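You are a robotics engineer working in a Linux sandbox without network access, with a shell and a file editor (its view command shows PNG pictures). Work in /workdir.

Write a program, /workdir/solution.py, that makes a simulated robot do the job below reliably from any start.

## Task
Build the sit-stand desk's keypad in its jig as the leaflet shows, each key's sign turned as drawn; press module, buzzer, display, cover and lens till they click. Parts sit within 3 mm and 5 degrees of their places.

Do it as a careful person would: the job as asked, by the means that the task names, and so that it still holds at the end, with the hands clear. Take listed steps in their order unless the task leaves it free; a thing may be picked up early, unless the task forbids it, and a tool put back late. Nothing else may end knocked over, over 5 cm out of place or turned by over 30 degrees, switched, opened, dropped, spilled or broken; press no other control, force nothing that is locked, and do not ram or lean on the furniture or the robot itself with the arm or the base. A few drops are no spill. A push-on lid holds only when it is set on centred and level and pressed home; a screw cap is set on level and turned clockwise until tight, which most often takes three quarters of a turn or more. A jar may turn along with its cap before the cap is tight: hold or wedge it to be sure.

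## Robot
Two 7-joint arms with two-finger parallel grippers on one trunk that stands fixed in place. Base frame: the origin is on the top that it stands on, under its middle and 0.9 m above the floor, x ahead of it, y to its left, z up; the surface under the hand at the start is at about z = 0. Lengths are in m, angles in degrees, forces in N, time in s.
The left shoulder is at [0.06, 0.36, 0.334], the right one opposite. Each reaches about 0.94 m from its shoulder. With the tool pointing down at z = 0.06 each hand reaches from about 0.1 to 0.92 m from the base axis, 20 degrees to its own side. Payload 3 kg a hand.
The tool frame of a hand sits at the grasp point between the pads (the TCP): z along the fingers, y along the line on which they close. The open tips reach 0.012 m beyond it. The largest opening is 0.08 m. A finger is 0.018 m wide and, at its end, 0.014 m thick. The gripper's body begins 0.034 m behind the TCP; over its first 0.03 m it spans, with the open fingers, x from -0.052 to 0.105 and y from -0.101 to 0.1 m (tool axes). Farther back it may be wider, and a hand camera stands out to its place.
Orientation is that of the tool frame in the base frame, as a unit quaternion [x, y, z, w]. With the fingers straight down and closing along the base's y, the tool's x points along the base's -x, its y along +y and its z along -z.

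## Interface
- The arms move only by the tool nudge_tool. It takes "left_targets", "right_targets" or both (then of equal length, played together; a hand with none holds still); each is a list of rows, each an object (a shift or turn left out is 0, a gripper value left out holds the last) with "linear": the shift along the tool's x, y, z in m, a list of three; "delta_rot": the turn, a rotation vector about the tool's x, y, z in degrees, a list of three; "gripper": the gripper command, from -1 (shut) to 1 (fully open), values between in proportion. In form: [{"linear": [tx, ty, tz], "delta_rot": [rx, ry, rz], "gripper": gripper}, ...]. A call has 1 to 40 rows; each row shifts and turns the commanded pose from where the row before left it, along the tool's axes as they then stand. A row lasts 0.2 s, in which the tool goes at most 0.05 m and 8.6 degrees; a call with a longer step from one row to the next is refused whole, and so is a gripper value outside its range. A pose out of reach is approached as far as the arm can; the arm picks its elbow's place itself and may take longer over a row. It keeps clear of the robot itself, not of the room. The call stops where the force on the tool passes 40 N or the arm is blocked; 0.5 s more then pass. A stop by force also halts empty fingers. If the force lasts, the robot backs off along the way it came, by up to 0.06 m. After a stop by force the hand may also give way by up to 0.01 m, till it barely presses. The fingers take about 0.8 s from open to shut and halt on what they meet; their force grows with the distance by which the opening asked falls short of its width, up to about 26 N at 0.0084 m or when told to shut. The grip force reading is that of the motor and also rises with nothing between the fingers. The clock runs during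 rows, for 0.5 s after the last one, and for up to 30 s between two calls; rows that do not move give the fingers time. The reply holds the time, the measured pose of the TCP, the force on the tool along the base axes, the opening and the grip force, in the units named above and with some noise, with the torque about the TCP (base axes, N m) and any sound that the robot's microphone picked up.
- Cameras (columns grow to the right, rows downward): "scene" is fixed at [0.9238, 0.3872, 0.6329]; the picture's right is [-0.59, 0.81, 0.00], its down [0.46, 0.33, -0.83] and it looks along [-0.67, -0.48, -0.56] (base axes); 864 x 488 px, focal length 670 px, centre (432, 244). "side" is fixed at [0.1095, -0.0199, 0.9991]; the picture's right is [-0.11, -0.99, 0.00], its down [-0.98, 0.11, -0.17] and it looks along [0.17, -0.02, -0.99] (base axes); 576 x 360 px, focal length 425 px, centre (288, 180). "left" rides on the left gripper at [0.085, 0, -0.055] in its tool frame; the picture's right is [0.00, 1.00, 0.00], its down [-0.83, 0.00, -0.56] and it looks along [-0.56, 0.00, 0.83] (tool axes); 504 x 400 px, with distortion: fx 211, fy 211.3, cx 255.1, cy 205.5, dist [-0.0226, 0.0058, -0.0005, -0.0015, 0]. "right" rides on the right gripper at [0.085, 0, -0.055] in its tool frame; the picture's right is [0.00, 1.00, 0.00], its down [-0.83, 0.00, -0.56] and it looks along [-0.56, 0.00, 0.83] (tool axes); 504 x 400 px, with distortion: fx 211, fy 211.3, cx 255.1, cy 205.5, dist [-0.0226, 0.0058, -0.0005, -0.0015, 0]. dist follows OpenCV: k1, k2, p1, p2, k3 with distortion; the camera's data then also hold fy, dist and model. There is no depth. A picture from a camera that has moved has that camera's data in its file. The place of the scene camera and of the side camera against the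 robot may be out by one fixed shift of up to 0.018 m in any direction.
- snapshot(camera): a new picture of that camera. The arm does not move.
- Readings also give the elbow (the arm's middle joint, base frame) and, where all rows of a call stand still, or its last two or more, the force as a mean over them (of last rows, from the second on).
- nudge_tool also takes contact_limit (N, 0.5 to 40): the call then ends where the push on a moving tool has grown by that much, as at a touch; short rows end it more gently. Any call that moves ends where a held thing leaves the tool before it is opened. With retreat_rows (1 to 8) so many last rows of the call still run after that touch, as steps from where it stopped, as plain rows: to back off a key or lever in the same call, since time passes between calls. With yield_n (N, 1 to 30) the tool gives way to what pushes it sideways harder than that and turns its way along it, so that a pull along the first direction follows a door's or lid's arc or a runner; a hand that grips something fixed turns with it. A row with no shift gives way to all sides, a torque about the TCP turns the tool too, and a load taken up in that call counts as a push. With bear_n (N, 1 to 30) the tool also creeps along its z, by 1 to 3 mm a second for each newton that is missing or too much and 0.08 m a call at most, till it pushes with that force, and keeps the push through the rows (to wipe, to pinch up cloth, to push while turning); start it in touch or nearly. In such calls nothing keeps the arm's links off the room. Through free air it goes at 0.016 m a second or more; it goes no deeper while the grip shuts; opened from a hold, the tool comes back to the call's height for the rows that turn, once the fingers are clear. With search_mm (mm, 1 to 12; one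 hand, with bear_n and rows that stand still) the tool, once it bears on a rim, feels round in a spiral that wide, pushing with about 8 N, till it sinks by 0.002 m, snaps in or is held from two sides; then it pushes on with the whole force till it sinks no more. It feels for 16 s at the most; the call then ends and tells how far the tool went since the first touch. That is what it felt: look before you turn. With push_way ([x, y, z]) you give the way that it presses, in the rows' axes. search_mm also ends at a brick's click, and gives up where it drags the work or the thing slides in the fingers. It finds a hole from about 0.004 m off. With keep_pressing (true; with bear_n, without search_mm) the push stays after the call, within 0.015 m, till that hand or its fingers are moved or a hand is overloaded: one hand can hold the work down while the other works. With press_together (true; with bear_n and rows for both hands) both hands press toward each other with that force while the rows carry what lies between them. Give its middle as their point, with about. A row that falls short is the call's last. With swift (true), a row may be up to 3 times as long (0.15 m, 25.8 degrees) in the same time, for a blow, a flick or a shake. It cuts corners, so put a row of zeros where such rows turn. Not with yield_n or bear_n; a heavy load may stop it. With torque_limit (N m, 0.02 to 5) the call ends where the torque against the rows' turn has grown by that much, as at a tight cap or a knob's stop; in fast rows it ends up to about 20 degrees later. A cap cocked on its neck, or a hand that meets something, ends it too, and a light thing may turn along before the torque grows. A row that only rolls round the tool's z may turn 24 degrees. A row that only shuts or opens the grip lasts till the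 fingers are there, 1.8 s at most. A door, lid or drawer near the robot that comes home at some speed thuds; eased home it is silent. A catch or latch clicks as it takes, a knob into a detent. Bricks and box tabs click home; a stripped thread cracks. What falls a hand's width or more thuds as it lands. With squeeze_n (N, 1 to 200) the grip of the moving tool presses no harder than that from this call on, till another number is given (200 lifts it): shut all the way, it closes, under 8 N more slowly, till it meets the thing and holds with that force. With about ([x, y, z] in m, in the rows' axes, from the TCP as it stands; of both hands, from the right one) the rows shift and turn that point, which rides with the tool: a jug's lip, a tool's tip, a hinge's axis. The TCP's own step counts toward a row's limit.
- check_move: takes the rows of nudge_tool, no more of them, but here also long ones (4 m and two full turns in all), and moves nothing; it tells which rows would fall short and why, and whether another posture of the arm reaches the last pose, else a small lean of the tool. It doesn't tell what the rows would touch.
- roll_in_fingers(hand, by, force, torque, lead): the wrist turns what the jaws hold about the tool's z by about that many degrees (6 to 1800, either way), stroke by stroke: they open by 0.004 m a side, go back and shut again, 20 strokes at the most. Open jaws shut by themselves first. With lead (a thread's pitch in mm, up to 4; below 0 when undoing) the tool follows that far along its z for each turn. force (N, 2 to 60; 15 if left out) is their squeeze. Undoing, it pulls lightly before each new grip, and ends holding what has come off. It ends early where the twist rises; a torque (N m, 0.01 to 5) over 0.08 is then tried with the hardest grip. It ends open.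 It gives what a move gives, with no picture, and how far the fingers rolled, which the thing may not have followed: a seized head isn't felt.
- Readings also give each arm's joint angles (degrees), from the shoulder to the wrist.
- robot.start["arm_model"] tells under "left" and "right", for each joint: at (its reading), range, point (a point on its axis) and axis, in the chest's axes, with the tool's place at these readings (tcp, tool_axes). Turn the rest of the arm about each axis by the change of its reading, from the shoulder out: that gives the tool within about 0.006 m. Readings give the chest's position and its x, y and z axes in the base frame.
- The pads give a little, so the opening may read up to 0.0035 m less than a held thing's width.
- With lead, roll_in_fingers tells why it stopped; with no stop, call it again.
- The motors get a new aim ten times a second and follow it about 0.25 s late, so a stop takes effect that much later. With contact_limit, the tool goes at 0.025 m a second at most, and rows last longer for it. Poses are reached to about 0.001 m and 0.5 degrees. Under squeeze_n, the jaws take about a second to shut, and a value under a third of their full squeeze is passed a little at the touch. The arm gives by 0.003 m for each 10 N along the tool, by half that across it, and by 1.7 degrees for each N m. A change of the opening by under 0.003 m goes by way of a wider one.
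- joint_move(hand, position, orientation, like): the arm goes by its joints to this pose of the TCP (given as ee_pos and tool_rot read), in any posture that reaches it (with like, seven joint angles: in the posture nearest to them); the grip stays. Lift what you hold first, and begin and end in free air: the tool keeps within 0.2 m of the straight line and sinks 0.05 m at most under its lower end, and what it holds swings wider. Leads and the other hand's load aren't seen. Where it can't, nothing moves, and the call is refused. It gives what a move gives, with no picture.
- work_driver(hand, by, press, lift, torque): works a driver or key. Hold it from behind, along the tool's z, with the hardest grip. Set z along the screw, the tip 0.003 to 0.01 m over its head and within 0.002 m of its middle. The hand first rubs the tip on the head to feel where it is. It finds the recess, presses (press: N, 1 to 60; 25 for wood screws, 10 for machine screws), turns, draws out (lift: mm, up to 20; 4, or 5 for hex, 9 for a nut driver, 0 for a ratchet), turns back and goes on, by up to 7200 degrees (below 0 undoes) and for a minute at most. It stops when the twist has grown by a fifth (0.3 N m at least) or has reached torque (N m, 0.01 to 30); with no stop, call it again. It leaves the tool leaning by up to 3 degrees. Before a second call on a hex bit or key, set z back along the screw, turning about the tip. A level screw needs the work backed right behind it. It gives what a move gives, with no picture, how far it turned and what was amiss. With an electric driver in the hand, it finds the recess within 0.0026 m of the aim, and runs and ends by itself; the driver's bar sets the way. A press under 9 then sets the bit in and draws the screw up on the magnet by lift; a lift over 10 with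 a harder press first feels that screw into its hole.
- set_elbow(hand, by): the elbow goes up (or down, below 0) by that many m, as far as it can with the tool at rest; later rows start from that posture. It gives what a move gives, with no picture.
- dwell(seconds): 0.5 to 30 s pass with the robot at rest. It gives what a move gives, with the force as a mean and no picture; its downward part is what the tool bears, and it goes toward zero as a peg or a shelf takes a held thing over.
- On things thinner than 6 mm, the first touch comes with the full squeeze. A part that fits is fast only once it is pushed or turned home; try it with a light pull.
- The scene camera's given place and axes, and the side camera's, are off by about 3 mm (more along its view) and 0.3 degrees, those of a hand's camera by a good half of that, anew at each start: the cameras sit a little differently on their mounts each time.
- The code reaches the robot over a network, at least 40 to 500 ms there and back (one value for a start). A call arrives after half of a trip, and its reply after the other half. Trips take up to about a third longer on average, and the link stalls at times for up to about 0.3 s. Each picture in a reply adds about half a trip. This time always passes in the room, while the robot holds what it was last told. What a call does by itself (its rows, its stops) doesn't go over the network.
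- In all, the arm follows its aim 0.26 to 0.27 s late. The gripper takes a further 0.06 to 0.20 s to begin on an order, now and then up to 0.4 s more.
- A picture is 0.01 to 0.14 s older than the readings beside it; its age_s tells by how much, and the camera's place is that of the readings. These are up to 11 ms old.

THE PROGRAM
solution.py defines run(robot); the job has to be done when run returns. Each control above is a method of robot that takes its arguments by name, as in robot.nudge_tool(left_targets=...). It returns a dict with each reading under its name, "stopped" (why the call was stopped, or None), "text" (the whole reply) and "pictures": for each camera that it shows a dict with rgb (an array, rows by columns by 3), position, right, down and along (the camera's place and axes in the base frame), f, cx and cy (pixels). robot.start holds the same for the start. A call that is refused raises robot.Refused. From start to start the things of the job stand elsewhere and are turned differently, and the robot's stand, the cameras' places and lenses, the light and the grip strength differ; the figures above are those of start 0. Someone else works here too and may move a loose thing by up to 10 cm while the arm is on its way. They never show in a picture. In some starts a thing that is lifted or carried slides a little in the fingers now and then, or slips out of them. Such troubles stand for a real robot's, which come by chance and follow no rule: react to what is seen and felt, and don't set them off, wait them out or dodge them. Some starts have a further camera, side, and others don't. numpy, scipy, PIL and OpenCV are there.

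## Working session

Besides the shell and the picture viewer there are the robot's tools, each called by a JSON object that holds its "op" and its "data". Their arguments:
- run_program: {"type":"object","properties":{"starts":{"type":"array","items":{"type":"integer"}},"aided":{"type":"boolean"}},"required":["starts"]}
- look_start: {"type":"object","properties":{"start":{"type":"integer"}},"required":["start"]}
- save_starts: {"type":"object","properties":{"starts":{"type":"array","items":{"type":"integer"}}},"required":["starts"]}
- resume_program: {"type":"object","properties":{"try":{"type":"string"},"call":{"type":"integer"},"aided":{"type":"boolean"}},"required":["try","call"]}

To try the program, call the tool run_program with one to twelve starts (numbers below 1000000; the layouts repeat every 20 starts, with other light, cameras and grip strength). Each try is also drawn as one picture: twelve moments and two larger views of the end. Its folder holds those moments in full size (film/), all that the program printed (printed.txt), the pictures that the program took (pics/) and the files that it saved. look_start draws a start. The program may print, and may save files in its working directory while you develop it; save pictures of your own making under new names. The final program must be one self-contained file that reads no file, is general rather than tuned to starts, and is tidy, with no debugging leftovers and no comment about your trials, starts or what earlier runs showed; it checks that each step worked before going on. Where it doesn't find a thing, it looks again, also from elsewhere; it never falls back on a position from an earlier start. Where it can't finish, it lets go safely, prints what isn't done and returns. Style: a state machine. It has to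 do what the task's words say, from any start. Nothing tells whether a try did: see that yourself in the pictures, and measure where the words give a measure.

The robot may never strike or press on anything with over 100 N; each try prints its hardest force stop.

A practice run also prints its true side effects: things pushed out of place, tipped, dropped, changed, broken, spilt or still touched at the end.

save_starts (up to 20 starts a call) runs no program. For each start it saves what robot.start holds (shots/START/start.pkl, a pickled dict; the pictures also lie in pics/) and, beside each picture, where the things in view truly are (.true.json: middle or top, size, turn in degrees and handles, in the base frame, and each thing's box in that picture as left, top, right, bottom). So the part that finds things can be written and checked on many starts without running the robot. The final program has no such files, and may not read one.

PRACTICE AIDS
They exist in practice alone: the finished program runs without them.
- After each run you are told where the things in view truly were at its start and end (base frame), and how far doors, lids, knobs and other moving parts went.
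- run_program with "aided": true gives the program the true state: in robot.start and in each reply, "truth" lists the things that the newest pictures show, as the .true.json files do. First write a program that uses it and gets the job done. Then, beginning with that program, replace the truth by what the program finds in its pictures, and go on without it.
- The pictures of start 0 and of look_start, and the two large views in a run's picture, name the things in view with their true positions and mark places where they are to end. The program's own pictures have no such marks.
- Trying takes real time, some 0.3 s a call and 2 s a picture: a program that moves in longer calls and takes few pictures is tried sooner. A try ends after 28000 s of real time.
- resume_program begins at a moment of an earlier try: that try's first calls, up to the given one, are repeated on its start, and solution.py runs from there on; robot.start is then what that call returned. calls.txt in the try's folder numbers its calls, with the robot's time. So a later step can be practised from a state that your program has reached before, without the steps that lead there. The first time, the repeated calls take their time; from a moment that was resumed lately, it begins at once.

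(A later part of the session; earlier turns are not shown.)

```bash
cd /workdir && ls && wc -l src/*.py && cat src/h_job.py
```

```text
__pycache__
dev
pics
runs
shots
solution.py
src
src_017
src_018
src_020
src_023
start0
v
  133 src/a_geometry.py
  244 src/b_shapes.py
  217 src/c_vision.py
  190 src/d_search.py
  235 src/e_bench.py
  207 src/f_arm.py
  319 src/g_plan.py
  532 src/h_job.py
 2077 total


# ---------------------------------------------------------------- the job

# Where each hand's camera looks straight down from, for the left arm; the right one is its mirror image.
SURVEY_SPOTS = [(0.36, 0.38), (0.26, 0.28), (0.23, 0.19), (0.23, 0.08), (0.23, -0.03),
                (0.41, -0.03), (0.41, 0.08), (0.41, 0.19), (0.41, 0.30)]
OVERHEAD = 34       # the pitch at which the camera looks straight down
SAME_POSE, LIKE_POSE = (2 * MM, 3), (4 * MM, 20)        # in distance and degrees
COVERS = {FRAME: (DOME,), COVER: (ARROW, SIT, STAND)}


class State(Enum):
    CLEAR_VIEW = auto()
    FIND_LEAFLET = auto()
    SURVEY = auto()
    NEXT_STEP = auto()
    REVIEW = auto()
    SEARCH = auto()
    CHOOSE_GRASP = auto()
    RECONSIDER = auto()
    INSPECT = auto()
    PICK = auto()
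    CARRY = auto()
    INSERT = auto()
    LAY_DOWN = auto()
    CHECK = auto()
    PRESS = auto()
    RECOVER = auto()
    LEAVE = auto()
    END = auto()


# How often a state may come up within one step before the job gives up.
LIMITS = {State.SURVEY: 3, State.SEARCH: 14, State.RECONSIDER: 4, State.INSPECT: 30, State.INSERT: 12,
          State.LAY_DOWN: 12, State.CHECK: 16, State.RECOVER: 12}


class Job:
    """The state machine. Each state is a method of the same name that returns the next state."""

    def __init__(self, robot):
        self.arms = [Arm(robot, 'right'), Arm(robot, 'left')]
        self.bench = Bench()
        self.planner = Planner(self.bench, self.arms)
        self.step = self.plan = None
        self.held = self.grip = None        # the thing in the hand, and its pose in the tool frame
        self.inspected = None               # the thing that was last measured from close by
        self.last_seen = None               # where to look first for a thing that is missing
        self.barred = []                    # arms and tool poses that went wrong or are out of reach
        self.unmovable = []                 # things for which there was no other spot
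        self.searches = self.misses = self.presses = self.clicks_before = 0
        self.visits = Counter()

    def run(self):
        state = State.CLEAR_VIEW
        while state is not State.END:
            self.visits[state] += 1
            if self.visits[state] > LIMITS.get(state, np.inf):
                state = State.LEAVE
            try:
                state = getattr(self, state.name.lower())()
            except Trouble as trouble:
                print(f'{self.step.kind.name if self.step else "Preparing"}: {trouble}')
                state = State.RECOVER

    # -------- moving and looking

    def use(self, arm):
        """Puts the other arm out of the way."""
        if arm is not self.arm:
            self.park()
            self.arm = arm

    def park(self):
        if not self.arm.resting:
            self.loosen()
            self.travel(self.arm.rest)

    def go(self, *goals, **options):
        if not self.arm.move(*goals, **options):
            raise Trouble(self.arm.stopped or 'the hand did not arrive')

    def reach(self, goal):
        """Takes the hand to a goal by the first free route that the arm can follow. Tells whether it got there."""
        arm = self.arm
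        for failed in range(3):
            routes = self.planner.routes(arm, goal, arm.width, self.held, self.grip)
            route = next((route for route in itertools.islice(routes, failed, 6) if arm.can_reach(*route)), None)
            if route is None:
                break
            if arm.move(*route):
                return True
            if arm.stopped:
                raise Trouble(arm.stopped)
        return False

    def travel(self, goal):
        if not self.reach(goal):
            self.unwind()
            if not self.reach(goal):
                raise Trouble('no free way for the hand')

    def unwind(self):
        """Works the hand up and out into the open as far as the arm lets it, and there takes up an easy posture."""
        arm, points = self.arm, hand_points(self.arm.width, self.held, self.grip)
        middle = tool_pose((0.38, 0.15 * arm.sign, 0.3), 0)
        onward = [lambda pose: shifted(pose, 0.05 * Z), arm.roomy, inward,
                  lambda pose: make_pose(middle[:3, 3], pose[:3, :3])]
        for further in onward * 2:
            goal = further(arm.aim)
            if (gap_between(arm.aim, middle)[0] > 0.05 and gap_between(arm.aim, goal)[0] > 5 * MM
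                    and self.planner.is_free_way(arm, arm.aim, [goal, goal], points, MM)):
                arm.move(goal)
        if arm.pose[2, 3] > 0.15:
            arm.move_by_joints(middle)

    def loosen(self):
        if self.arm.wound_up:
            self.unwind()

    def can_work_at(self, tool):
        arm, above = self.arm, backed_off(tool, HOVER)
        return any(arm.can_reach(by_way(arm.aim), by_way(above), above, tool) for by_way in (arm.roomy, inward))

    def is_barred(self, plan):
        return (plan.seat is None and plan.thing in self.unmovable
                or any(arm is plan.arm and np.less(gap_between(pose, tool), near).all()
                       for arm, pose, near in self.barred for tool in plan.tools))

    def is_in_reach(self, plan):
        self.use(plan.arm)
        for tool in [plan.grasp] if self.inspected is plan.thing else plan.tools:
            if not self.can_work_at(tool):
                self.barred.append((plan.arm, tool, SAME_POSE))
                return False
        return True

    def look_from(self, poses):
        """A picture from the first of the poses that the hand can take; the list is empty if there is none."""
        for pose in poses:
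            if (self.arm.strain(pose, self.arm.width) < 3
                    and self.planner.fits(pose, self.arm.width, self.bench.obstacles(), margin=5 * MM)
                    and self.can_work_at(pose) and self.reach(pose)):
                return [self.arm.look()]
        return []

    def look_at(self, point, pitch):
        yaw = self.arm.wrist(self.arm.aim)[0]
        return self.look_from(looking_at(point, yaw + more, pitch, 0.14) for more in (0, 90, -90))

    def second_look(self, point, tool):
        """A picture of a point from another side than the camera has with the tool at a pose."""
        yaw, lean, _ = self.arm.wrist(tool)
        pitch = lean @ turn(Z, yaw) @ Y
        pitches = [other for other in (25, 10, 0, 40, -10) if abs(other - pitch) > 18]
        poses = [looking_at(point, yaw + more, other, distance)
                 for more in (0, 30, -30) for other in pitches for distance in (0.14, 0.17)]
        return self.look_from(poses + [backed_off(tool, 2.5 * HOVER)])

    def scan(self, shift=0.0):
        """Pictures of the whole work place, taken by both hands."""
        views = []
        for arm in sorted(self.arms, key=lambda arm: arm.resting):
            self.use(arm)
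            if arm.width < 0.07:
                arm.set_width(FULL_OPENING)
            own = []
            for x, y in SURVEY_SPOTS:
                own += self.look_from(looking_at((x + more, (y + shift) * arm.sign, 0), -90 * arm.sign, OVERHEAD, 0.21)
                                      for more in (0, 0.03, 0.06, -0.03))
            if own:
                arm.mount.balance(own)
            views += own
        if not views:
            raise Trouble('the hands cannot look over the work place')
        return views

    def calibrate(self):
        """Measures the jig and how the working hand's camera sits, from several sides."""
        arm, bench, views = self.arm, self.bench, []
        for yaw, pitch, distance in ((90, 30, 0.16), (90, 0, 0.13), (180, 0, 0.13), (0, -10, 0.15), (0, 30, 0.16)):
            views += self.look_from([looking_at(bench.jig[:3, 3], -yaw * arm.sign, pitch, distance)])
        fit = fit_shape(JIG.shape, bench.jig, views, (5, 5, 0.1, 0.1, 0.1, 2), (8, 6, 4, 3, 2, 1.5), mount=arm.mount)
        if len(views) < 2 or fit.score < 0.6:
            raise Trouble('the jig cannot be measured')
        return fit.pose

    # -------- states: getting to know the work place

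    def clear_view(self):
        for arm in self.arms:
            self.arm = arm
            x, y, z = arm.pose[:3, 3]
            self.go(tool_pose((x, y, max(z, 0.35)), 0), tool_pose((min(x, 0.38), y, 0.35), 0), arm.rest)
            if arm.opening < 0.075:
                arm.set_width(FULL_OPENING)
        return State.FIND_LEAFLET

    def find_leaflet(self):
        for arm, pitch in itertools.product(self.arms, (-10, -20)):
            self.use(arm)
            views = [view for y in (0.12, -0.08)
                     for view in self.look_from([tool_pose((0.34, y * arm.sign, 0.22), 0, pitch)])]
            self.bench.leaflet = len(views) == 2 and locate_leaflet(*views) or None
            if self.bench.leaflet:
                return State.SURVEY
        print('The leaflet is not to be seen.')
        return State.LEAVE

    def survey(self):
        bench = self.bench
        views = self.scan(0.03 * (self.visits[State.SURVEY] - 1))
        bench.mat = locate_mat(views)
        bench.jig = bench.mat and bench.find_jig(views)
        if bench.jig is None:
            return State.SURVEY
        jigs = []
        for arm in sorted(self.arms, key=lambda arm: arm.resting):
            self.use(arm)
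            jigs.append(self.calibrate())
        bench.jig = flat_pose([*np.mean(jigs, axis=0)[:2, 3], JIG_TOP], np.mean([yaw_of(jig) for jig in jigs]))
        for view in views:
            view.remount()
        bench.mat = locate_mat(views)
        bench.search(views, bench.missing())
        return State.NEXT_STEP

    def next_step(self):
        self.step = next((step for step in STEPS if step not in self.bench.built), None)
        self.visits.clear()
        self.barred, self.unmovable, self.last_seen, self.searches, self.presses = [], [], None, 0, 0
        if self.step is None:
            return State.LEAVE
        self.loosen()
        return State.REVIEW if self.step.kind in COVERS else State.CHOOSE_GRASP

    def review(self):
        """Looks over the parts that only lie in their places, before the next one covers them."""
        bench, arm = self.bench, self.arm
        steps = [step for step in bench.built if step.kind in COVERS[self.step.kind]]
        middle = np.mean([bench.place_of(step)[:3, 3] for step in steps], axis=0)
        if arm.width < 0.05:
            arm.set_width(0.06)
        views = self.look_at(middle, OVERHEAD) + self.look_at(middle, 5)
        for step in steps if views else ():
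            thing = bench.measure_placed(step, views)
            if thing.score < 0.3 or np.greater(bench.offset(step, thing), (2.5 * MM, 2.5 * MM, 8)).any():
                print(f'{step.kind.name}: it is no longer in its place')
                del bench.built[step]
                bench.loose += [thing] * (thing.score > FOUND)
        return State.CHOOSE_GRASP if all(step in bench.built for step in steps) else State.NEXT_STEP

    def search(self):
        """Looks for the missing parts: first around where one was last, then everywhere."""
        bench, before = self.bench, len(self.bench.loose)
        self.searches += 1
        if self.searches > 4:
            print(f'The {self.step.kind.name} is not to be found.')
            return State.LEAVE
        self.loosen()
        if self.searches == 1 and self.last_seen is not None:
            if self.arm.width < 0.05:
                self.arm.set_width(FULL_OPENING)
            yaw, views = self.arm.wrist(self.arm.aim)[0], []
            for shift in (0.05 * Y, -0.05 * Y):
                views += self.look_from(looking_at(self.last_seen + shift + more * X, other, OVERHEAD, 0.17)
                                        for more in (0, -0.05, 0.05) for other in (yaw, -90 * self.arm.sign))
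        else:
            views = self.scan(0.025 * (self.searches - 2))
        if views:
            bench.drop_vanished(views)
            for on_things in (False, True):
                bench.search(views, bench.missing(), on_things)
        if self.searches == 3 and len(bench.loose) == before:
            bench.mistaken.clear()
        self.inspected = None
        return State.CHOOSE_GRASP

    # -------- states: taking a part

    def choose_grasp(self):
        bench, step = self.bench, self.step
        things = [thing for thing in bench.loose if thing.kind is step.kind]
        if not things:
            return State.SEARCH
        for thing in things:
            if self.presses == 0 and bench.is_on_place(step, thing) and self.look_at(thing.centre, 10):
                bench.loose.remove(thing)
                self.clicks_before = self.arm.clicks
                return State.CHECK
        for plans in self.planner.plans(step, things):
            for plan in itertools.islice(itertools.filterfalse(self.is_barred, plans), 20):
                if self.is_in_reach(plan):
                    self.plan = plan
                    distance, angle = gap_between(self.arm.pose, backed_off(plan.grasp, HOVER))
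                    ready = self.inspected is plan.thing and distance < 0.012 and angle < 12
                    return State.PICK if ready else State.INSPECT
        self.last_seen = things[0].centre
        return State.RECONSIDER

    def reconsider(self):
        """With no way to take a part, starts afresh: from an easy posture, and with a new look at it."""
        print(f'{self.step.kind.name}: there is no way to take it')
        self.unwind()
        self.bench.loose = [thing for thing in self.bench.loose if thing.kind is not self.step.kind]
        self.barred, self.searches = [], 0
        return State.SEARCH

    def inspect(self):
        plan, arm, bench = self.plan, self.arm, self.bench
        thing, hover = plan.thing, backed_off(plan.grasp, HOVER)
        self.inspected, self.last_seen = None, thing.centre
        if abs(arm.width - plan.opening) > 4 * MM:
            arm.set_width(plan.opening)
        views = self.second_look(thing.centre, plan.grasp)
        if not self.reach(hover):
            self.barred.append((arm, plan.grasp, SAME_POSE))
            return State.CHOOSE_GRASP
        views.append(arm.look())
        count, before = len(bench.loose), Thing(thing.kind, thing.pose)
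        if bench.measure(thing, views):
            self.inspected, self.searches = thing, 0
        else:
            bench.loose.remove(thing)
            bench.mistaken.append(before)
        bench.drop_vanished(views)
        if len(bench.loose) < count:
            bench.search(views, bench.missing())
        return State.CHOOSE_GRASP

    def pick(self):
        plan, arm = self.plan, self.arm
        thing, self.inspected = plan.thing, None
        if abs(arm.width - plan.opening) > 3 * MM:
            arm.set_width(plan.opening)
        self.go(backed_off(plan.grasp, HOVER))
        self.barred.append((arm, plan.grasp, LIKE_POSE))
        if not arm.feel(plan.grasp[:3, 2] * (HOVER - 8 * MM), limit=4, step=4 * MM):
            raise Trouble('the fingers met something on the way down')
        arm.settle(backed_off(plan.grasp, 8 * MM), gains=(0.7, 0.4))
        if arm.feel(plan.grasp[:3, 2] * 8 * MM, limit=4):
            for _ in range(4):
                if gap_between(arm.pose, plan.grasp)[0] > 0.9 * MM:
                    arm.settle(plan.grasp, gains=(0.5,))
        elif gap_between(arm.pose, plan.grasp)[0] > 2.5 * MM:
            raise Trouble('the fingers met something on the way down')
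        bite = apply(thing.pose, thing.kind.shape.skin)[:, 2].max() - apply(plan.grasp, TIP * Z)[2]
        if bite < 2 * MM and thing.kind is BOARD:
            arm.feel((bite - 2.6 * MM) * Z, limit=2, step=MM)
        arm.grip()
        grip = inverse(arm.pose) @ thing.pose if plan.bar else grip_of(thing, arm.pose)
        width = plan.bar or width_in(thing.kind, grip)
        if not -4 * MM < arm.opening - width < (2 if plan.seat is not None else 6) * MM:
            arm.set_width(plan.opening)
            raise Trouble('the fingers did not close on it')
        self.held, self.grip, arm.width = thing, grip, max(width, arm.opening)
        self.bench.loose.remove(thing)
        self.misses = self.presses = 0
        if not arm.feel(12 * MM * Z, limit=8, step=4 * MM):
            raise Trouble(arm.stopped or 'it does not come up')
        self.barred.pop()
        return State.LAY_DOWN if plan.seat is None else State.CARRY

    def reach_free_spot(self):
        layings = self.planner.layings(self.arm, self.held, self.grip, self.arm.width)
        return any(self.can_work_at(tool) and self.reach(shifted(tool, 12 * MM * Z))
                   for tool in itertools.islice(layings, 12))

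    def lay_down(self):
        arm, held, bench = self.arm, self.held, self.bench
        if not self.reach_free_spot():
            self.unwind()
            if not self.reach_free_spot():
                print(f'{held.kind.name}: there is no free spot for it, so it goes back')
                self.unmovable.append(held)
                self.travel(shifted(held.pose @ inverse(self.grip), 12 * MM * Z))
        arm.feel(-Z * (apply(arm.pose, hand_points(arm.width, held, self.grip))[:, 2].min() + 2 * MM))
        self.last_seen = apply(arm.pose @ self.grip, held.kind.shape.centre)
        held.pose = arm.pose @ self.grip
        self.release(10 * MM)
        if tilt_of(held.pose) < 8:
            bench.loose.append(held)
        self.searches = 0
        return State.CHOOSE_GRASP if held in bench.loose else State.SEARCH

    def release(self, spare):
        self.arm.set_width(self.arm.width + spare)
        self.held = None
        self.go(backed_off(self.arm.aim, HOVER), step=0.02)

    # -------- states: putting a part in

    def tool_goal(self):
        return self.bench.place_of(self.step) @ inverse(self.step.pose) @ self.plan.seat @ inverse(self.grip)

    def carry(self):
        arm, step = self.arm, self.step
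        hover = shifted(self.tool_goal(), Z * (step.entry + 18) * MM)
        if gap_between(arm.pose, hover)[0] < 0.03:
            self.go(hover)
        else:
            self.travel(hover)
        view = arm.look()
        fit = self.measure_held(view)
        expected, centre = view.tool @ self.grip, step.kind.shape.centre
        distance, angle = gap_between(expected, fit.pose)
        if step.kind.small:
            rays = unit(np.array([apply(expected, centre), apply(fit.pose, centre)]) - view.eye)
            distance = np.linalg.norm(rays[1] - rays[0]) * np.linalg.norm(expected[:3, 3] - view.eye)
        if abs(arm.opening - arm.width) > 4 * MM or fit.score < 0.25:
            raise Trouble('it is not in the fingers as it was')
        if distance > 1.7 * MM or angle > (10 if step.kind.small else 1):
            print(f'{step.kind.name}: it has slid in the fingers')
            self.grip = inverse(view.tool) @ fit.pose
            self.misses += 1
            can_go_on = (not step.kind.small and self.misses < 4 and angle < 15
                         and self.planner.has_room(step, self.tool_goal(), arm.width))
            return State.CARRY if can_go_on else State.LAY_DOWN
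        self.bench.line_up(step.guide, [view], step.kind.shape.blocks_at(view.tool @ self.grip, 1 * MM))
        return State.INSERT

    def measure_held(self, view):
        """The held part as it sits in the fingers, between which it can only slide and pivot."""
        shape, axes, expected = self.held.kind.shape, view.tool[:3, :3], view.tool @ self.grip
        starts = [slide(shape, shape.turned(expected, turn(self.grip[1, :3], pitch)), [view], 6 * MM,
                        axes=(0.3 * axes[:, 0], axes[:, 2])).pose for pitch in (0, -3, 3, -7, 7, -14, 14)]
        plain, *others = [fit_shape(shape, start, [view], (0.5, 0.2, 1.0, 0.1, 3, 0.1), (3, 2, 1.5), axes=axes)
                          for start in [expected, *starts]]
        return max([plain] + [fit for fit in others if fit.score > plain.score + 0.1], key=lambda fit: fit.score)

    def insert(self):
        arm, step = self.arm, self.step
        goal = self.tool_goal()
        rest = max(0.0, self.bench.place_of(step)[2, 3] + step.floor * MM - apply(goal, TIP * Z)[2])
        self.clicks_before = arm.clicks

        def is_above(height):
            return arm.clicks == self.clicks_before and arm.pose[2, 3] - goal[2, 3] - rest > height

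        def lower():
            arm.feel(Z * (goal[2, 3] - 3 * MM - arm.pose[2, 3]))

        above = shifted(goal, Z * (step.entry + 2) * MM)
        self.go(above, step=0.01)
        arm.settle(above)
        lower()
        for radius in (0.8 * MM, 1.4 * MM):
            if is_above(0.9 * MM):
                arm.wiggle(goal[:3, 3], radius)
                lower()
        if is_above(1.4 * MM) and step.kind is not DOME:
            arm.bear(8, search_mm=3)
        if is_above(1.4 * MM):
            print(f'{step.kind.name}: it does not go in')
            self.go(shifted(arm.aim, Z * (step.entry + 4) * MM), step=0.004)
            self.misses += 1
            return State.CARRY if self.misses < 2 else State.LAY_DOWN
        if step.clicks:
            arm.bear(14)
        self.release(6 * MM)
        return State.CHECK

    def check(self):
        arm, step, bench = self.arm, self.step, self.bench
        place = bench.place_of(step)
        thing = bench.measure_placed(step, [arm.look()] + self.second_look(place[:3, 3], arm.aim))
        on_place = thing.score > 0.4 and bench.is_on_place(step, thing)
        home = on_place and np.less(bench.offset(step, thing), (2 * MM, 1.5 * MM, 4.5)).all()
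        if (arm.clicks > self.clicks_before or home and self.presses == 2) if step.clicks else home:
            bench.record(step, thing.pose if home else bench.place_of(step))
            return State.NEXT_STEP
        if on_place and self.presses < 2:
            return State.PRESS
        self.last_seen, self.searches = place[:3, 3], 0
        if thing.score > FOUND:
            bench.loose.append(thing)
        raise Trouble('it is not home')

    def press(self):
        arm, step = self.arm, self.step
        size, place = step.kind.shape.size, self.bench.place_of(step)
        self.presses += 1
        arm.set_width(max(0.0, size[1] - 0.026) if size[1] > 0.03 else 0.0)
        yaw = min((yaw_of(place), yaw_of(place) + 180), key=lambda yaw: arm.effort(tool_pose(place[:3, 3], yaw)))
        for share in (0,) if step.kind.small else (0, -0.42, 0.42):
            top = tool_pose(apply(place, (share * size[0], 0, size[2] + TIP)), yaw)
            self.travel(shifted(top, 10 * MM * Z))
            arm.feel(-14 * MM * Z)
            arm.bear(22 if step.clicks else 6)
            self.go(backed_off(arm.aim, HOVER), step=0.02)
        arm.set_width(size[1] + 0.02)
        return State.CHECK

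    # -------- states: when it goes wrong, and the end

    def recover(self):
        arm = self.arm
        if self.bench.jig is None or self.step is None:
            arm.move(backed_off(arm.aim, 0.02))
            return State.SURVEY if self.bench.leaflet else State.CLEAR_VIEW
        if self.held:
            self.last_seen, self.searches = arm.pose[:3, 3] * [1, 1, 0], 0
            arm.send([{}] * 3, arm.aim)
            if arm.opening > arm.width - 4 * MM:
                return State.LAY_DOWN
            self.held = None
            arm.set_width(arm.width + 6 * MM)
        arm.move(backed_off(arm.aim, max(0.0, CARRY_HEIGHT + TIP - arm.pose[2, 3])), step=0.01)
        self.inspected = None
        return State.CHOOSE_GRASP

    def leave(self):
        arm = self.arm
        if self.held:
            arm.feel(-Z * arm.pose[2, 3])
            arm.set_width(arm.width + 8 * MM)
            self.held = None
            arm.move(backed_off(arm.aim, HOVER), step=0.02)
        try:
            self.park()
        except Trouble:
            arm.move(shifted(arm.aim, 0.1 * Z))
        left = [step.kind.name for step in STEPS if step not in self.bench.built]
        print('Not done: ' + ', '.join(left) if left else 'The keypad is built.')
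        return State.END


def run(robot):
    cv2.setNumThreads(1)
    Job(robot).run()
```

```bash
cd /workdir && cat src/g_plan.py
```

```text
# ---------------------------------------------------------------- planning grasps and routes

HOVER = 35 * MM                 # how far from a grasp the hand stops to look
CARRY_HEIGHT = 46 * MM          # of the lowest point of hand and load
LEAST_HEIGHT = 34 * MM          # the same, where the arm has no room to rise
PITCHES = np.arange(-26, 51, 2)
LEANS = (0, -26, -18, -10, 10, 20, 30, 38, 44, 49)
DEPTHS = (6, 8.5, 10, 11.2, 12.2, 13)       # mm from a thing's middle back to the TCP
SLIPS = (0, -15, 15, -30, 30, -45, 45)      # mm by which the pads may sit off a long thing's middle
WIDEST = 0.066
PAD = 9 * MM                    # half the width of a finger


@dataclass(eq=False)
class Plan:
    arm: Arm
    thing: Thing
    grasp: np.ndarray
    cost: float
    risk: float = 0                     # the share of the cost that comes of a poor hold or a strained arm
    spares: tuple = (14, 7)             # mm by which the fingers may open wider than the thing
    opening: float = 0                  # of the fingers as they come down
    seat: np.ndarray = None             # the thing's pose on the keypad; None if it is only to be laid down better
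    seating: np.ndarray = None          # the tool's pose as it puts the thing in
    bar: float = 0                      # the width of a bar by which the thing is taken

    @property
    def tools(self):
        return [self.grasp] if self.seat is None else [self.seating, self.grasp]


def upright_grasp(kind, yaw, slip=0):
    """The tool's pose in the frame of a part that it holds from above, some mm off its middle."""
    return tool_pose((0, 0, kind.tips * MM + TIP), yaw) @ make_pose(slip * MM * X)


def grip_of(thing, tool):
    """The thing's pose in the tool frame once the pads have squared it."""
    grip = inverse(tool) @ thing.pose
    axes = grip[:3, :3].T
    if thing.kind.body.round and abs(axes[2, 1]) < 0.7:
        axis = Y - axes[2] * axes[2, 1]
    else:
        axis = max([*axes, *-axes], key=lambda axis: axis[1])
    rotation, centre = turn(swing(axis, Y)), apply(grip, thing.kind.shape.centre)
    return make_pose(centre * [1, 0, 1] - rotation @ centre, rotation) @ grip


def width_in(kind, grip):
    """How wide a thing is between the pads."""
    points = apply(grip, kind.shape.skin)
    between = (np.abs(points[:, 0]) < PAD) & (points[:, 2] < TIP)
    return 2 * np.abs(points[between, 1]).max(initial=0)


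def bite_in(kind, grip):
    """How far inside their rims both pads touch a thing."""
    x, y, z = apply(grip, kind.sides).T
    inside = np.minimum(PAD - np.abs(x), TIP - z)
    return min(inside[y > y.max() - 0.1 * MM].max(), inside[y < y.min() + 0.1 * MM].max())


def best_pitch(grip):
    """The pitch at which the hand lays a held thing down most nearly upright, and the tilt that remains."""
    ups = np.sin(np.radians(PITCHES)) * grip[0, 2] - np.cos(np.radians(PITCHES)) * grip[2, 2]
    tilts = np.degrees(np.arccos(np.clip(ups, -1, 1)))
    best = (tilts + 0.2 * np.abs(PITCHES)).argmin()
    return PITCHES[best], tilts[best]


def inward(pose):
    """The pose moved to the open middle of the work place."""
    return make_pose((0.37, np.clip(pose[1, 3], -0.2, 0.2), pose[2, 3]), pose[:3, :3])


def closing_lines(thing):
    """The directions along which the fingers can close on a thing, each with a cost."""
    axes = thing.pose[:3, :3].T
    if not thing.kind.body.round:
        exact = [axis for axis, size in zip(axes, thing.kind.shape.size) if size < WIDEST]
    elif abs(axes[2, 2]) > 0.8:
        exact = [turn(axes[2], angle) @ axes[0] for angle in range(0, 180, 15)]
    else:
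        exact = [unit(np.cross(Z, axes[2])), axes[2]]
    lines = []
    for line in exact:
        level = unit(line * [1, 1, 0])
        if abs(line[2]) < 0.55:
            lines += [(line, 0.0)] + [(level, 1.0)] * int(abs(line[2]) > 0.1)
            if not thing.kind.body.round or abs(axes[2, 2]) <= 0.8:
                lines += [(turn(Z, skew) @ level, 4.0) for skew in (-18, 18)]
    return lines


def holds_on(thing):
    """Plain tool poses in which the pads close on a thing, each with a cost."""
    kind = thing.kind
    point = apply(thing.pose, kind.body.pose[:3, 3])
    floor = apply(thing.pose, kind.shape.skin)[:, 2].min() - RISER * (kind in RISERS)
    for (line, cost), sign, pitch in itertools.product(closing_lines(thing), (1, -1), LEANS if kind.small else (0,)):
        across = sign * line
        along = turn(across, pitch) @ unit(across * across[2] - Z)
        front = np.cross(across, along)
        middle = make_pose(point + 0.8 * PAD * front * front[2], np.c_[front, across, along])
        for slip, depth in itertools.product((0,) if kind.small else SLIPS, DEPTHS):
            grasp = middle @ make_pose(np.array([slip, 0, -depth]) * MM)
            if grasp[2, 3] + TIP * along[2] - PAD * abs(front[2]) > floor - 2 * MM:
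                yield grasp, cost + abs(pitch) / 60 + depth / 50 + abs(slip) / 30


def rate_hold(kind, grip):
    """The cost of the tilt with which a held thing comes down, and the risk of too small a bite."""
    laying, tilt = best_pitch(grip)
    bite = bite_in(kind, grip) / MM
    return max(0, tilt - 15) / 5 + abs(laying) / 60, max(0, 3.5 - bite) + 8 * max(0, 1.7 - bite)


class Planner:
    """Finds grasps, places and routes that touch nothing."""

    def __init__(self, bench, arms):
        self.bench, self.arms = bench, arms

    def fits(self, tool, opening, obstacles, held=None, grip=None, margin=0.4 * MM):
        return is_clear(apply(tool, hand_points(opening, held, grip)), obstacles, margin)

    def opening_for(self, plan, obstacles):
        """How far to open the fingers for a plan's grasp; None if there is no room for it."""
        thing, grasp = plan.thing, plan.grasp
        width = plan.bar or width_in(thing.kind, inverse(grasp) @ thing.pose)
        own = [] if plan.bar else thing.blocks()
        for opening in width + np.array(plan.spares) * MM:
            if (opening <= FULL_OPENING and self.fits(grasp, opening, obstacles + own)
                    and self.fits(backed_off(grasp, HOVER), opening, obstacles)):
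                closed = plan.bar or width_in(thing.kind, grip_of(thing, grasp))
                if all(self.fits(grasp, less, obstacles) for less in np.linspace(closed, width, 3)):
                    return opening
        return None

    def detour(self, arm, grasp):
        """The cost of getting to a grasp from where the arm is."""
        distance, angle = gap_between(arm.pose, backed_off(grasp, HOVER))
        if distance < 0.012 and angle < 12:
            return -1.5 + angle / 20
        return 0.5 * distance + angle / 500 + 0.4 * arm.resting

    def has_room(self, step, tool, width):
        """Whether the hand can let a part go at its place."""
        lifted = shifted(tool, Z * MM * max(0, step.floor + 1 - step.kind.tips))
        return 0 < width < WIDEST and self.fits(lifted, width + 6 * MM, self.bench.obstacles())

    def seatings(self, step):
        """The tool poses in which the hand has room to put a part in, by their yaw and slip on the part."""
        kind, place = step.kind, self.bench.place_of(step)
        if any(thing.overlaps(Thing(kind, place)) for thing in self.bench.loose):
            return {}
        grasps = {(yaw, slip): upright_grasp(kind, yaw, slip)
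                  for yaw in (0, 90, 180, 270) for slip in ((0, -3, 3) if kind.small else SLIPS)}
        return {key: place @ grasp for key, grasp in grasps.items()
                if self.has_room(step, place @ grasp, width_in(kind, inverse(grasp)))}

    def plans(self, step, things):
        """Series of plans that bring a step on, from the plainest to the riskiest."""
        seatings = self.seatings(step)
        direct = self.direct_plans(step, things, seatings)
        yield self.with_room(direct)
        if not seatings:
            place = Thing(step.kind, self.bench.place_of(step))
            things = [thing for thing in self.bench.loose if thing.distance_to(place) < 0.03]
        plain, tight = cache(self.shifting_plans), cache(self.tight_plans)

        def within(risk, make_plans, things, *more):
            return [plan for thing in things for plan in make_plans(thing, *more) if plan.risk < risk]

        for risk in (4, 12):
            if step.kind.small or not seatings or risk > 4:
                yield self.with_room(within(risk, plain, things))
                yield self.with_room(within(risk, tight, things))
            others = self.in_the_way(direct + within(risk, plain, things) + within(risk, tight, things, True))
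            yield self.with_room(within(risk, plain, others))
            yield self.with_room(within(risk, tight, others))

    def with_room(self, plans):
        """Those of the plans for whose grasp there is room, the best first."""
        obstacles = cache(self.bench.obstacles)
        for plan in sorted(plans, key=lambda plan: plan.cost):
            plan.opening = self.opening_for(plan, obstacles(plan.thing))
            if plan.opening:
                yield plan

    def in_the_way(self, plans):
        """The fewest and smallest loose things that have to go before there is room for one of the plans."""
        fixed = self.bench.fixtures()
        hopeful = (plan for plan in sorted(plans, key=lambda plan: plan.cost) if self.opening_for(plan, fixed))
        crowds = [[other for other in self.bench.loose
                   if other is not plan.thing and not self.opening_for(plan, other.blocks(MM))]
                  for plan in itertools.islice(hopeful, 30)]
        return min(filter(None, crowds), key=lambda crowd: sum(other.kind.shape.size[0] for other in crowd), default=[])

    def direct_plans(self, step, things, seatings):
        """Plans in which the hand takes a part and puts it straight in.

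        Where room is short, the hand grips a little higher or off the middle, or sets down aside of a long part.
        """
        kind, plans = step.kind, []
        offsets = [np.array([0, aside, -lift]) for aside in ((0,) if kind.small else (0, -7, 7, -11, 11))
                   for lift in (0, 0.8, 1.6)]
        for arm in self.arms:
            efforts = {key: arm.effort(tool) for key, tool in seatings.items()}
            for thing, yaw, slip in itertools.product([thing for thing in things if tilt_of(thing.pose) < 35],
                                                      range(0, 360, 90 if kind.period else 15),
                                                      {slip for _, slip in seatings}):
                grasp = thing.pose @ upright_grasp(kind, yaw, slip)
                strain = arm.strain(grasp, kind.shape.size[1] + 10 * MM)
                cost = strain + self.detour(arm, grasp) + abs(slip) / (2.5 if kind.small else 15)
                plans += [Plan(arm, thing, grasp @ make_pose(offset * MM),
                               cost + efforts[other, slip] + 0.5 * (other % 180 != 0) + np.abs(offset) @ [0, 0.2, 1],
                               seat=step.pose @ flat_pose(NEITHER, other - yaw), seating=seatings[other, slip])
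                          for other in (0, 90, 180, 270) if strain < 4 and (other - yaw) % (kind.period or 1) == 0
                          and efforts.get((other, slip), np.inf) < 10 for offset in offsets]
        return plans

    def bar_plans(self, thing):
        """Plans in which the fingers reach into two key holes, to shift a long part by the bar between them."""
        if thing.kind not in BARS or tilt_of(thing.pose) > 15:
            return []
        at, width = BARS[thing.kind]
        grasps = [thing.pose @ make_pose(at * X) @ upright_grasp(thing.kind, yaw) for yaw in (90, 270)]
        return [Plan(arm, thing, grasp, arm.effort(grasp) + self.detour(arm, grasp), arm.effort(grasp),
                     spares=(11,), bar=width) for arm in self.arms for grasp in grasps]

    def shifting_plans(self, thing):
        """Plans in which the hand takes a thing any way it can, to lay it down free and more upright."""
        plans = self.bar_plans(thing)
        for grasp, cost in holds_on(thing):
            tilt, risk = rate_hold(thing.kind, grip_of(thing, grasp))
            for arm in self.arms:
                strain = arm.strain(grasp, thing.kind.shape.size[1] + 14 * MM)
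                plans.append(Plan(arm, thing, grasp, cost + tilt + risk + strain + self.detour(arm, grasp), risk + strain))
        return plans

    def tight_plans(self, thing, alone=False):
        """Shifting plans for a small thing in a tight spot, or for that spot without the other loose things.

        From each side, the grasp with the most room is sought. The pads may hold the thing by their rim, and the
        hand may be set aside of it, so that one finger sweeps it to the middle as the fingers close.
        """
        kind, centre = thing.kind, thing.centre
        obstacles = [block for block in (self.bench.fixtures() if alone else self.bench.obstacles(but=thing))
                     if block.distance(centre[None])[0] < 0.18]

        def plans_at(values):
            yaw, pitch, slip, aside, depth, spare = values
            grasp = tool_pose(centre, yaw, pitch) @ make_pose(np.array([slip, aside, -depth]) * MM)
            grip, loose = grip_of(thing, grasp), inverse(grasp) @ thing.pose
            opening, closed = width_in(kind, loose) + spare * MM, width_in(kind, grip)
            points = np.r_[hand_points(opening), finger_skin(round(closed / MM))]
            room = min(clearance(apply(grasp, points), obstacles, 1.5 * MM), FULL_OPENING + 1.5 * MM - opening) / MM
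            cost, risk = rate_hold(kind, grip)
            risk += (1.5 - room + 20 * max(0, 0.6 - room) + max(0, 8 - spare) / 3 + abs(aside) / 30
                     + (gap_between(grip, loose)[1] / 15) ** 2 + max(self.arms[0].crowding(grasp, width) for width in (opening, closed)))
            efforts = [min(arm.effort(grasp), 30) for arm in self.arms]
            return [Plan(arm, thing, grasp, cost / 3 + risk + effort, risk + effort, (spare,))
                    for arm, effort in zip(self.arms, efforts)]

        plans = []
        for yaw in range(0, 360, 60) if kind.small else ():
            ranges = [(yaw, yaw + 60), (-32, 58), (-14, 10), (-33, 33), (4, 15), (3, 10)]
            best = differential_evolution(lambda values: min(plan.cost for plan in plans_at(values)), ranges,
                                          maxiter=40, popsize=7, tol=0, seed=0, polish=False)
            plans += plans_at(best.x)
        for plan in plans:
            plan.cost += self.detour(plan.arm, plan.grasp)
        return plans

    def layings(self, arm, held, grip, opening):
        """Tool poses that lay a held thing down on a free spot of the mat, the best first."""
        bench, shape = self.bench, held.kind.shape
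        spots = np.array([[x, y, MAT_TOP + 4 * MM] for x in np.arange(0.22, 0.47, 0.015)
                          for y in np.arange(-0.36, 0.37, 0.02)])
        room = np.min([block.distance(spots) for block in bench.solids() + bench.risers + [bench.leaflet]]
                      + [-bench.mat.distance(spots - Z) + 0.01], axis=0)
        worth = np.minimum(room, 0.06) - 0.1 * np.abs(spots[:, :2] - (0.36, 0.05 * arm.sign)).sum(1)
        spots = [spots[i] for i in np.argsort(-worth) if room[i] > shape.size[1] / 2 + 0.012]
        things = [block for block in bench.obstacles() if block is not TABLE and block is not bench.mat]
        points = hand_points(opening + 0.01, held, grip)
        for pitch in best_pitch(grip)[0] * np.array([1, 0.8, 0.5]):
            turned = [tool_pose(NEITHER, yaw, pitch) for yaw in range(0, 360, 30 if held.kind.small else 90)]
            turned = [shifted(tool, -np.r_[apply(tool @ grip, shape.centre)[:2], apply(tool, points)[:, 2].min()])
                      for tool in turned]
            for spot in spots:
                tools = [shifted(tool, spot - 4 * MM * Z) for tool in turned]
                tools = [tool for tool in tools if arm.effort(tool) < 2.5
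                         and bench.mat.distance(apply(tool @ grip, shape.skin) - Z).max() < -3 * MM
                         and is_clear(apply(tool, points), things, 3 * MM)]
                yield from sorted(tools, key=arm.effort)[:2]

    def is_free_way(self, arm, start, goals, points, margin=4 * MM):
        obstacles = self.bench.obstacles()
        return all(is_clear(apply(pose, points), obstacles, margin) for pose in arm.path(start, goals, 0.025, 12)[:-1])

    def routes(self, arm, goal, opening, held=None, grip=None):
        """Lists of poses by which the hand gets to a goal, the lowest and shortest first."""
        points = hand_points(opening, held, grip)

        def raised(pose, height):
            return shifted(pose, Z * max(0, height - apply(pose, points)[:, 2].min()))

        for height in CARRY_HEIGHT + np.array([0, 0.03, 0.09]) + 0.02 * (held is not None and not held.kind.small):
            first, last = raised(arm.aim, height), raised(goal, height)
            ways = [[first, *by_way, last]
                    for by_way in ([], [inward(first)], [inward(last)], [inward(first), inward(last)])]
            if not all(np.array_equal(arm.roomy(pose), pose) for pose in (first, last)):
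                ways.insert(0, [raised(arm.aim, LEAST_HEIGHT), arm.roomy(first), arm.roomy(last), raised(goal, LEAST_HEIGHT)])
            for way in ways:
                if self.is_free_way(arm, way[0], way[1:], points):
                    yield [*way, goal]
```

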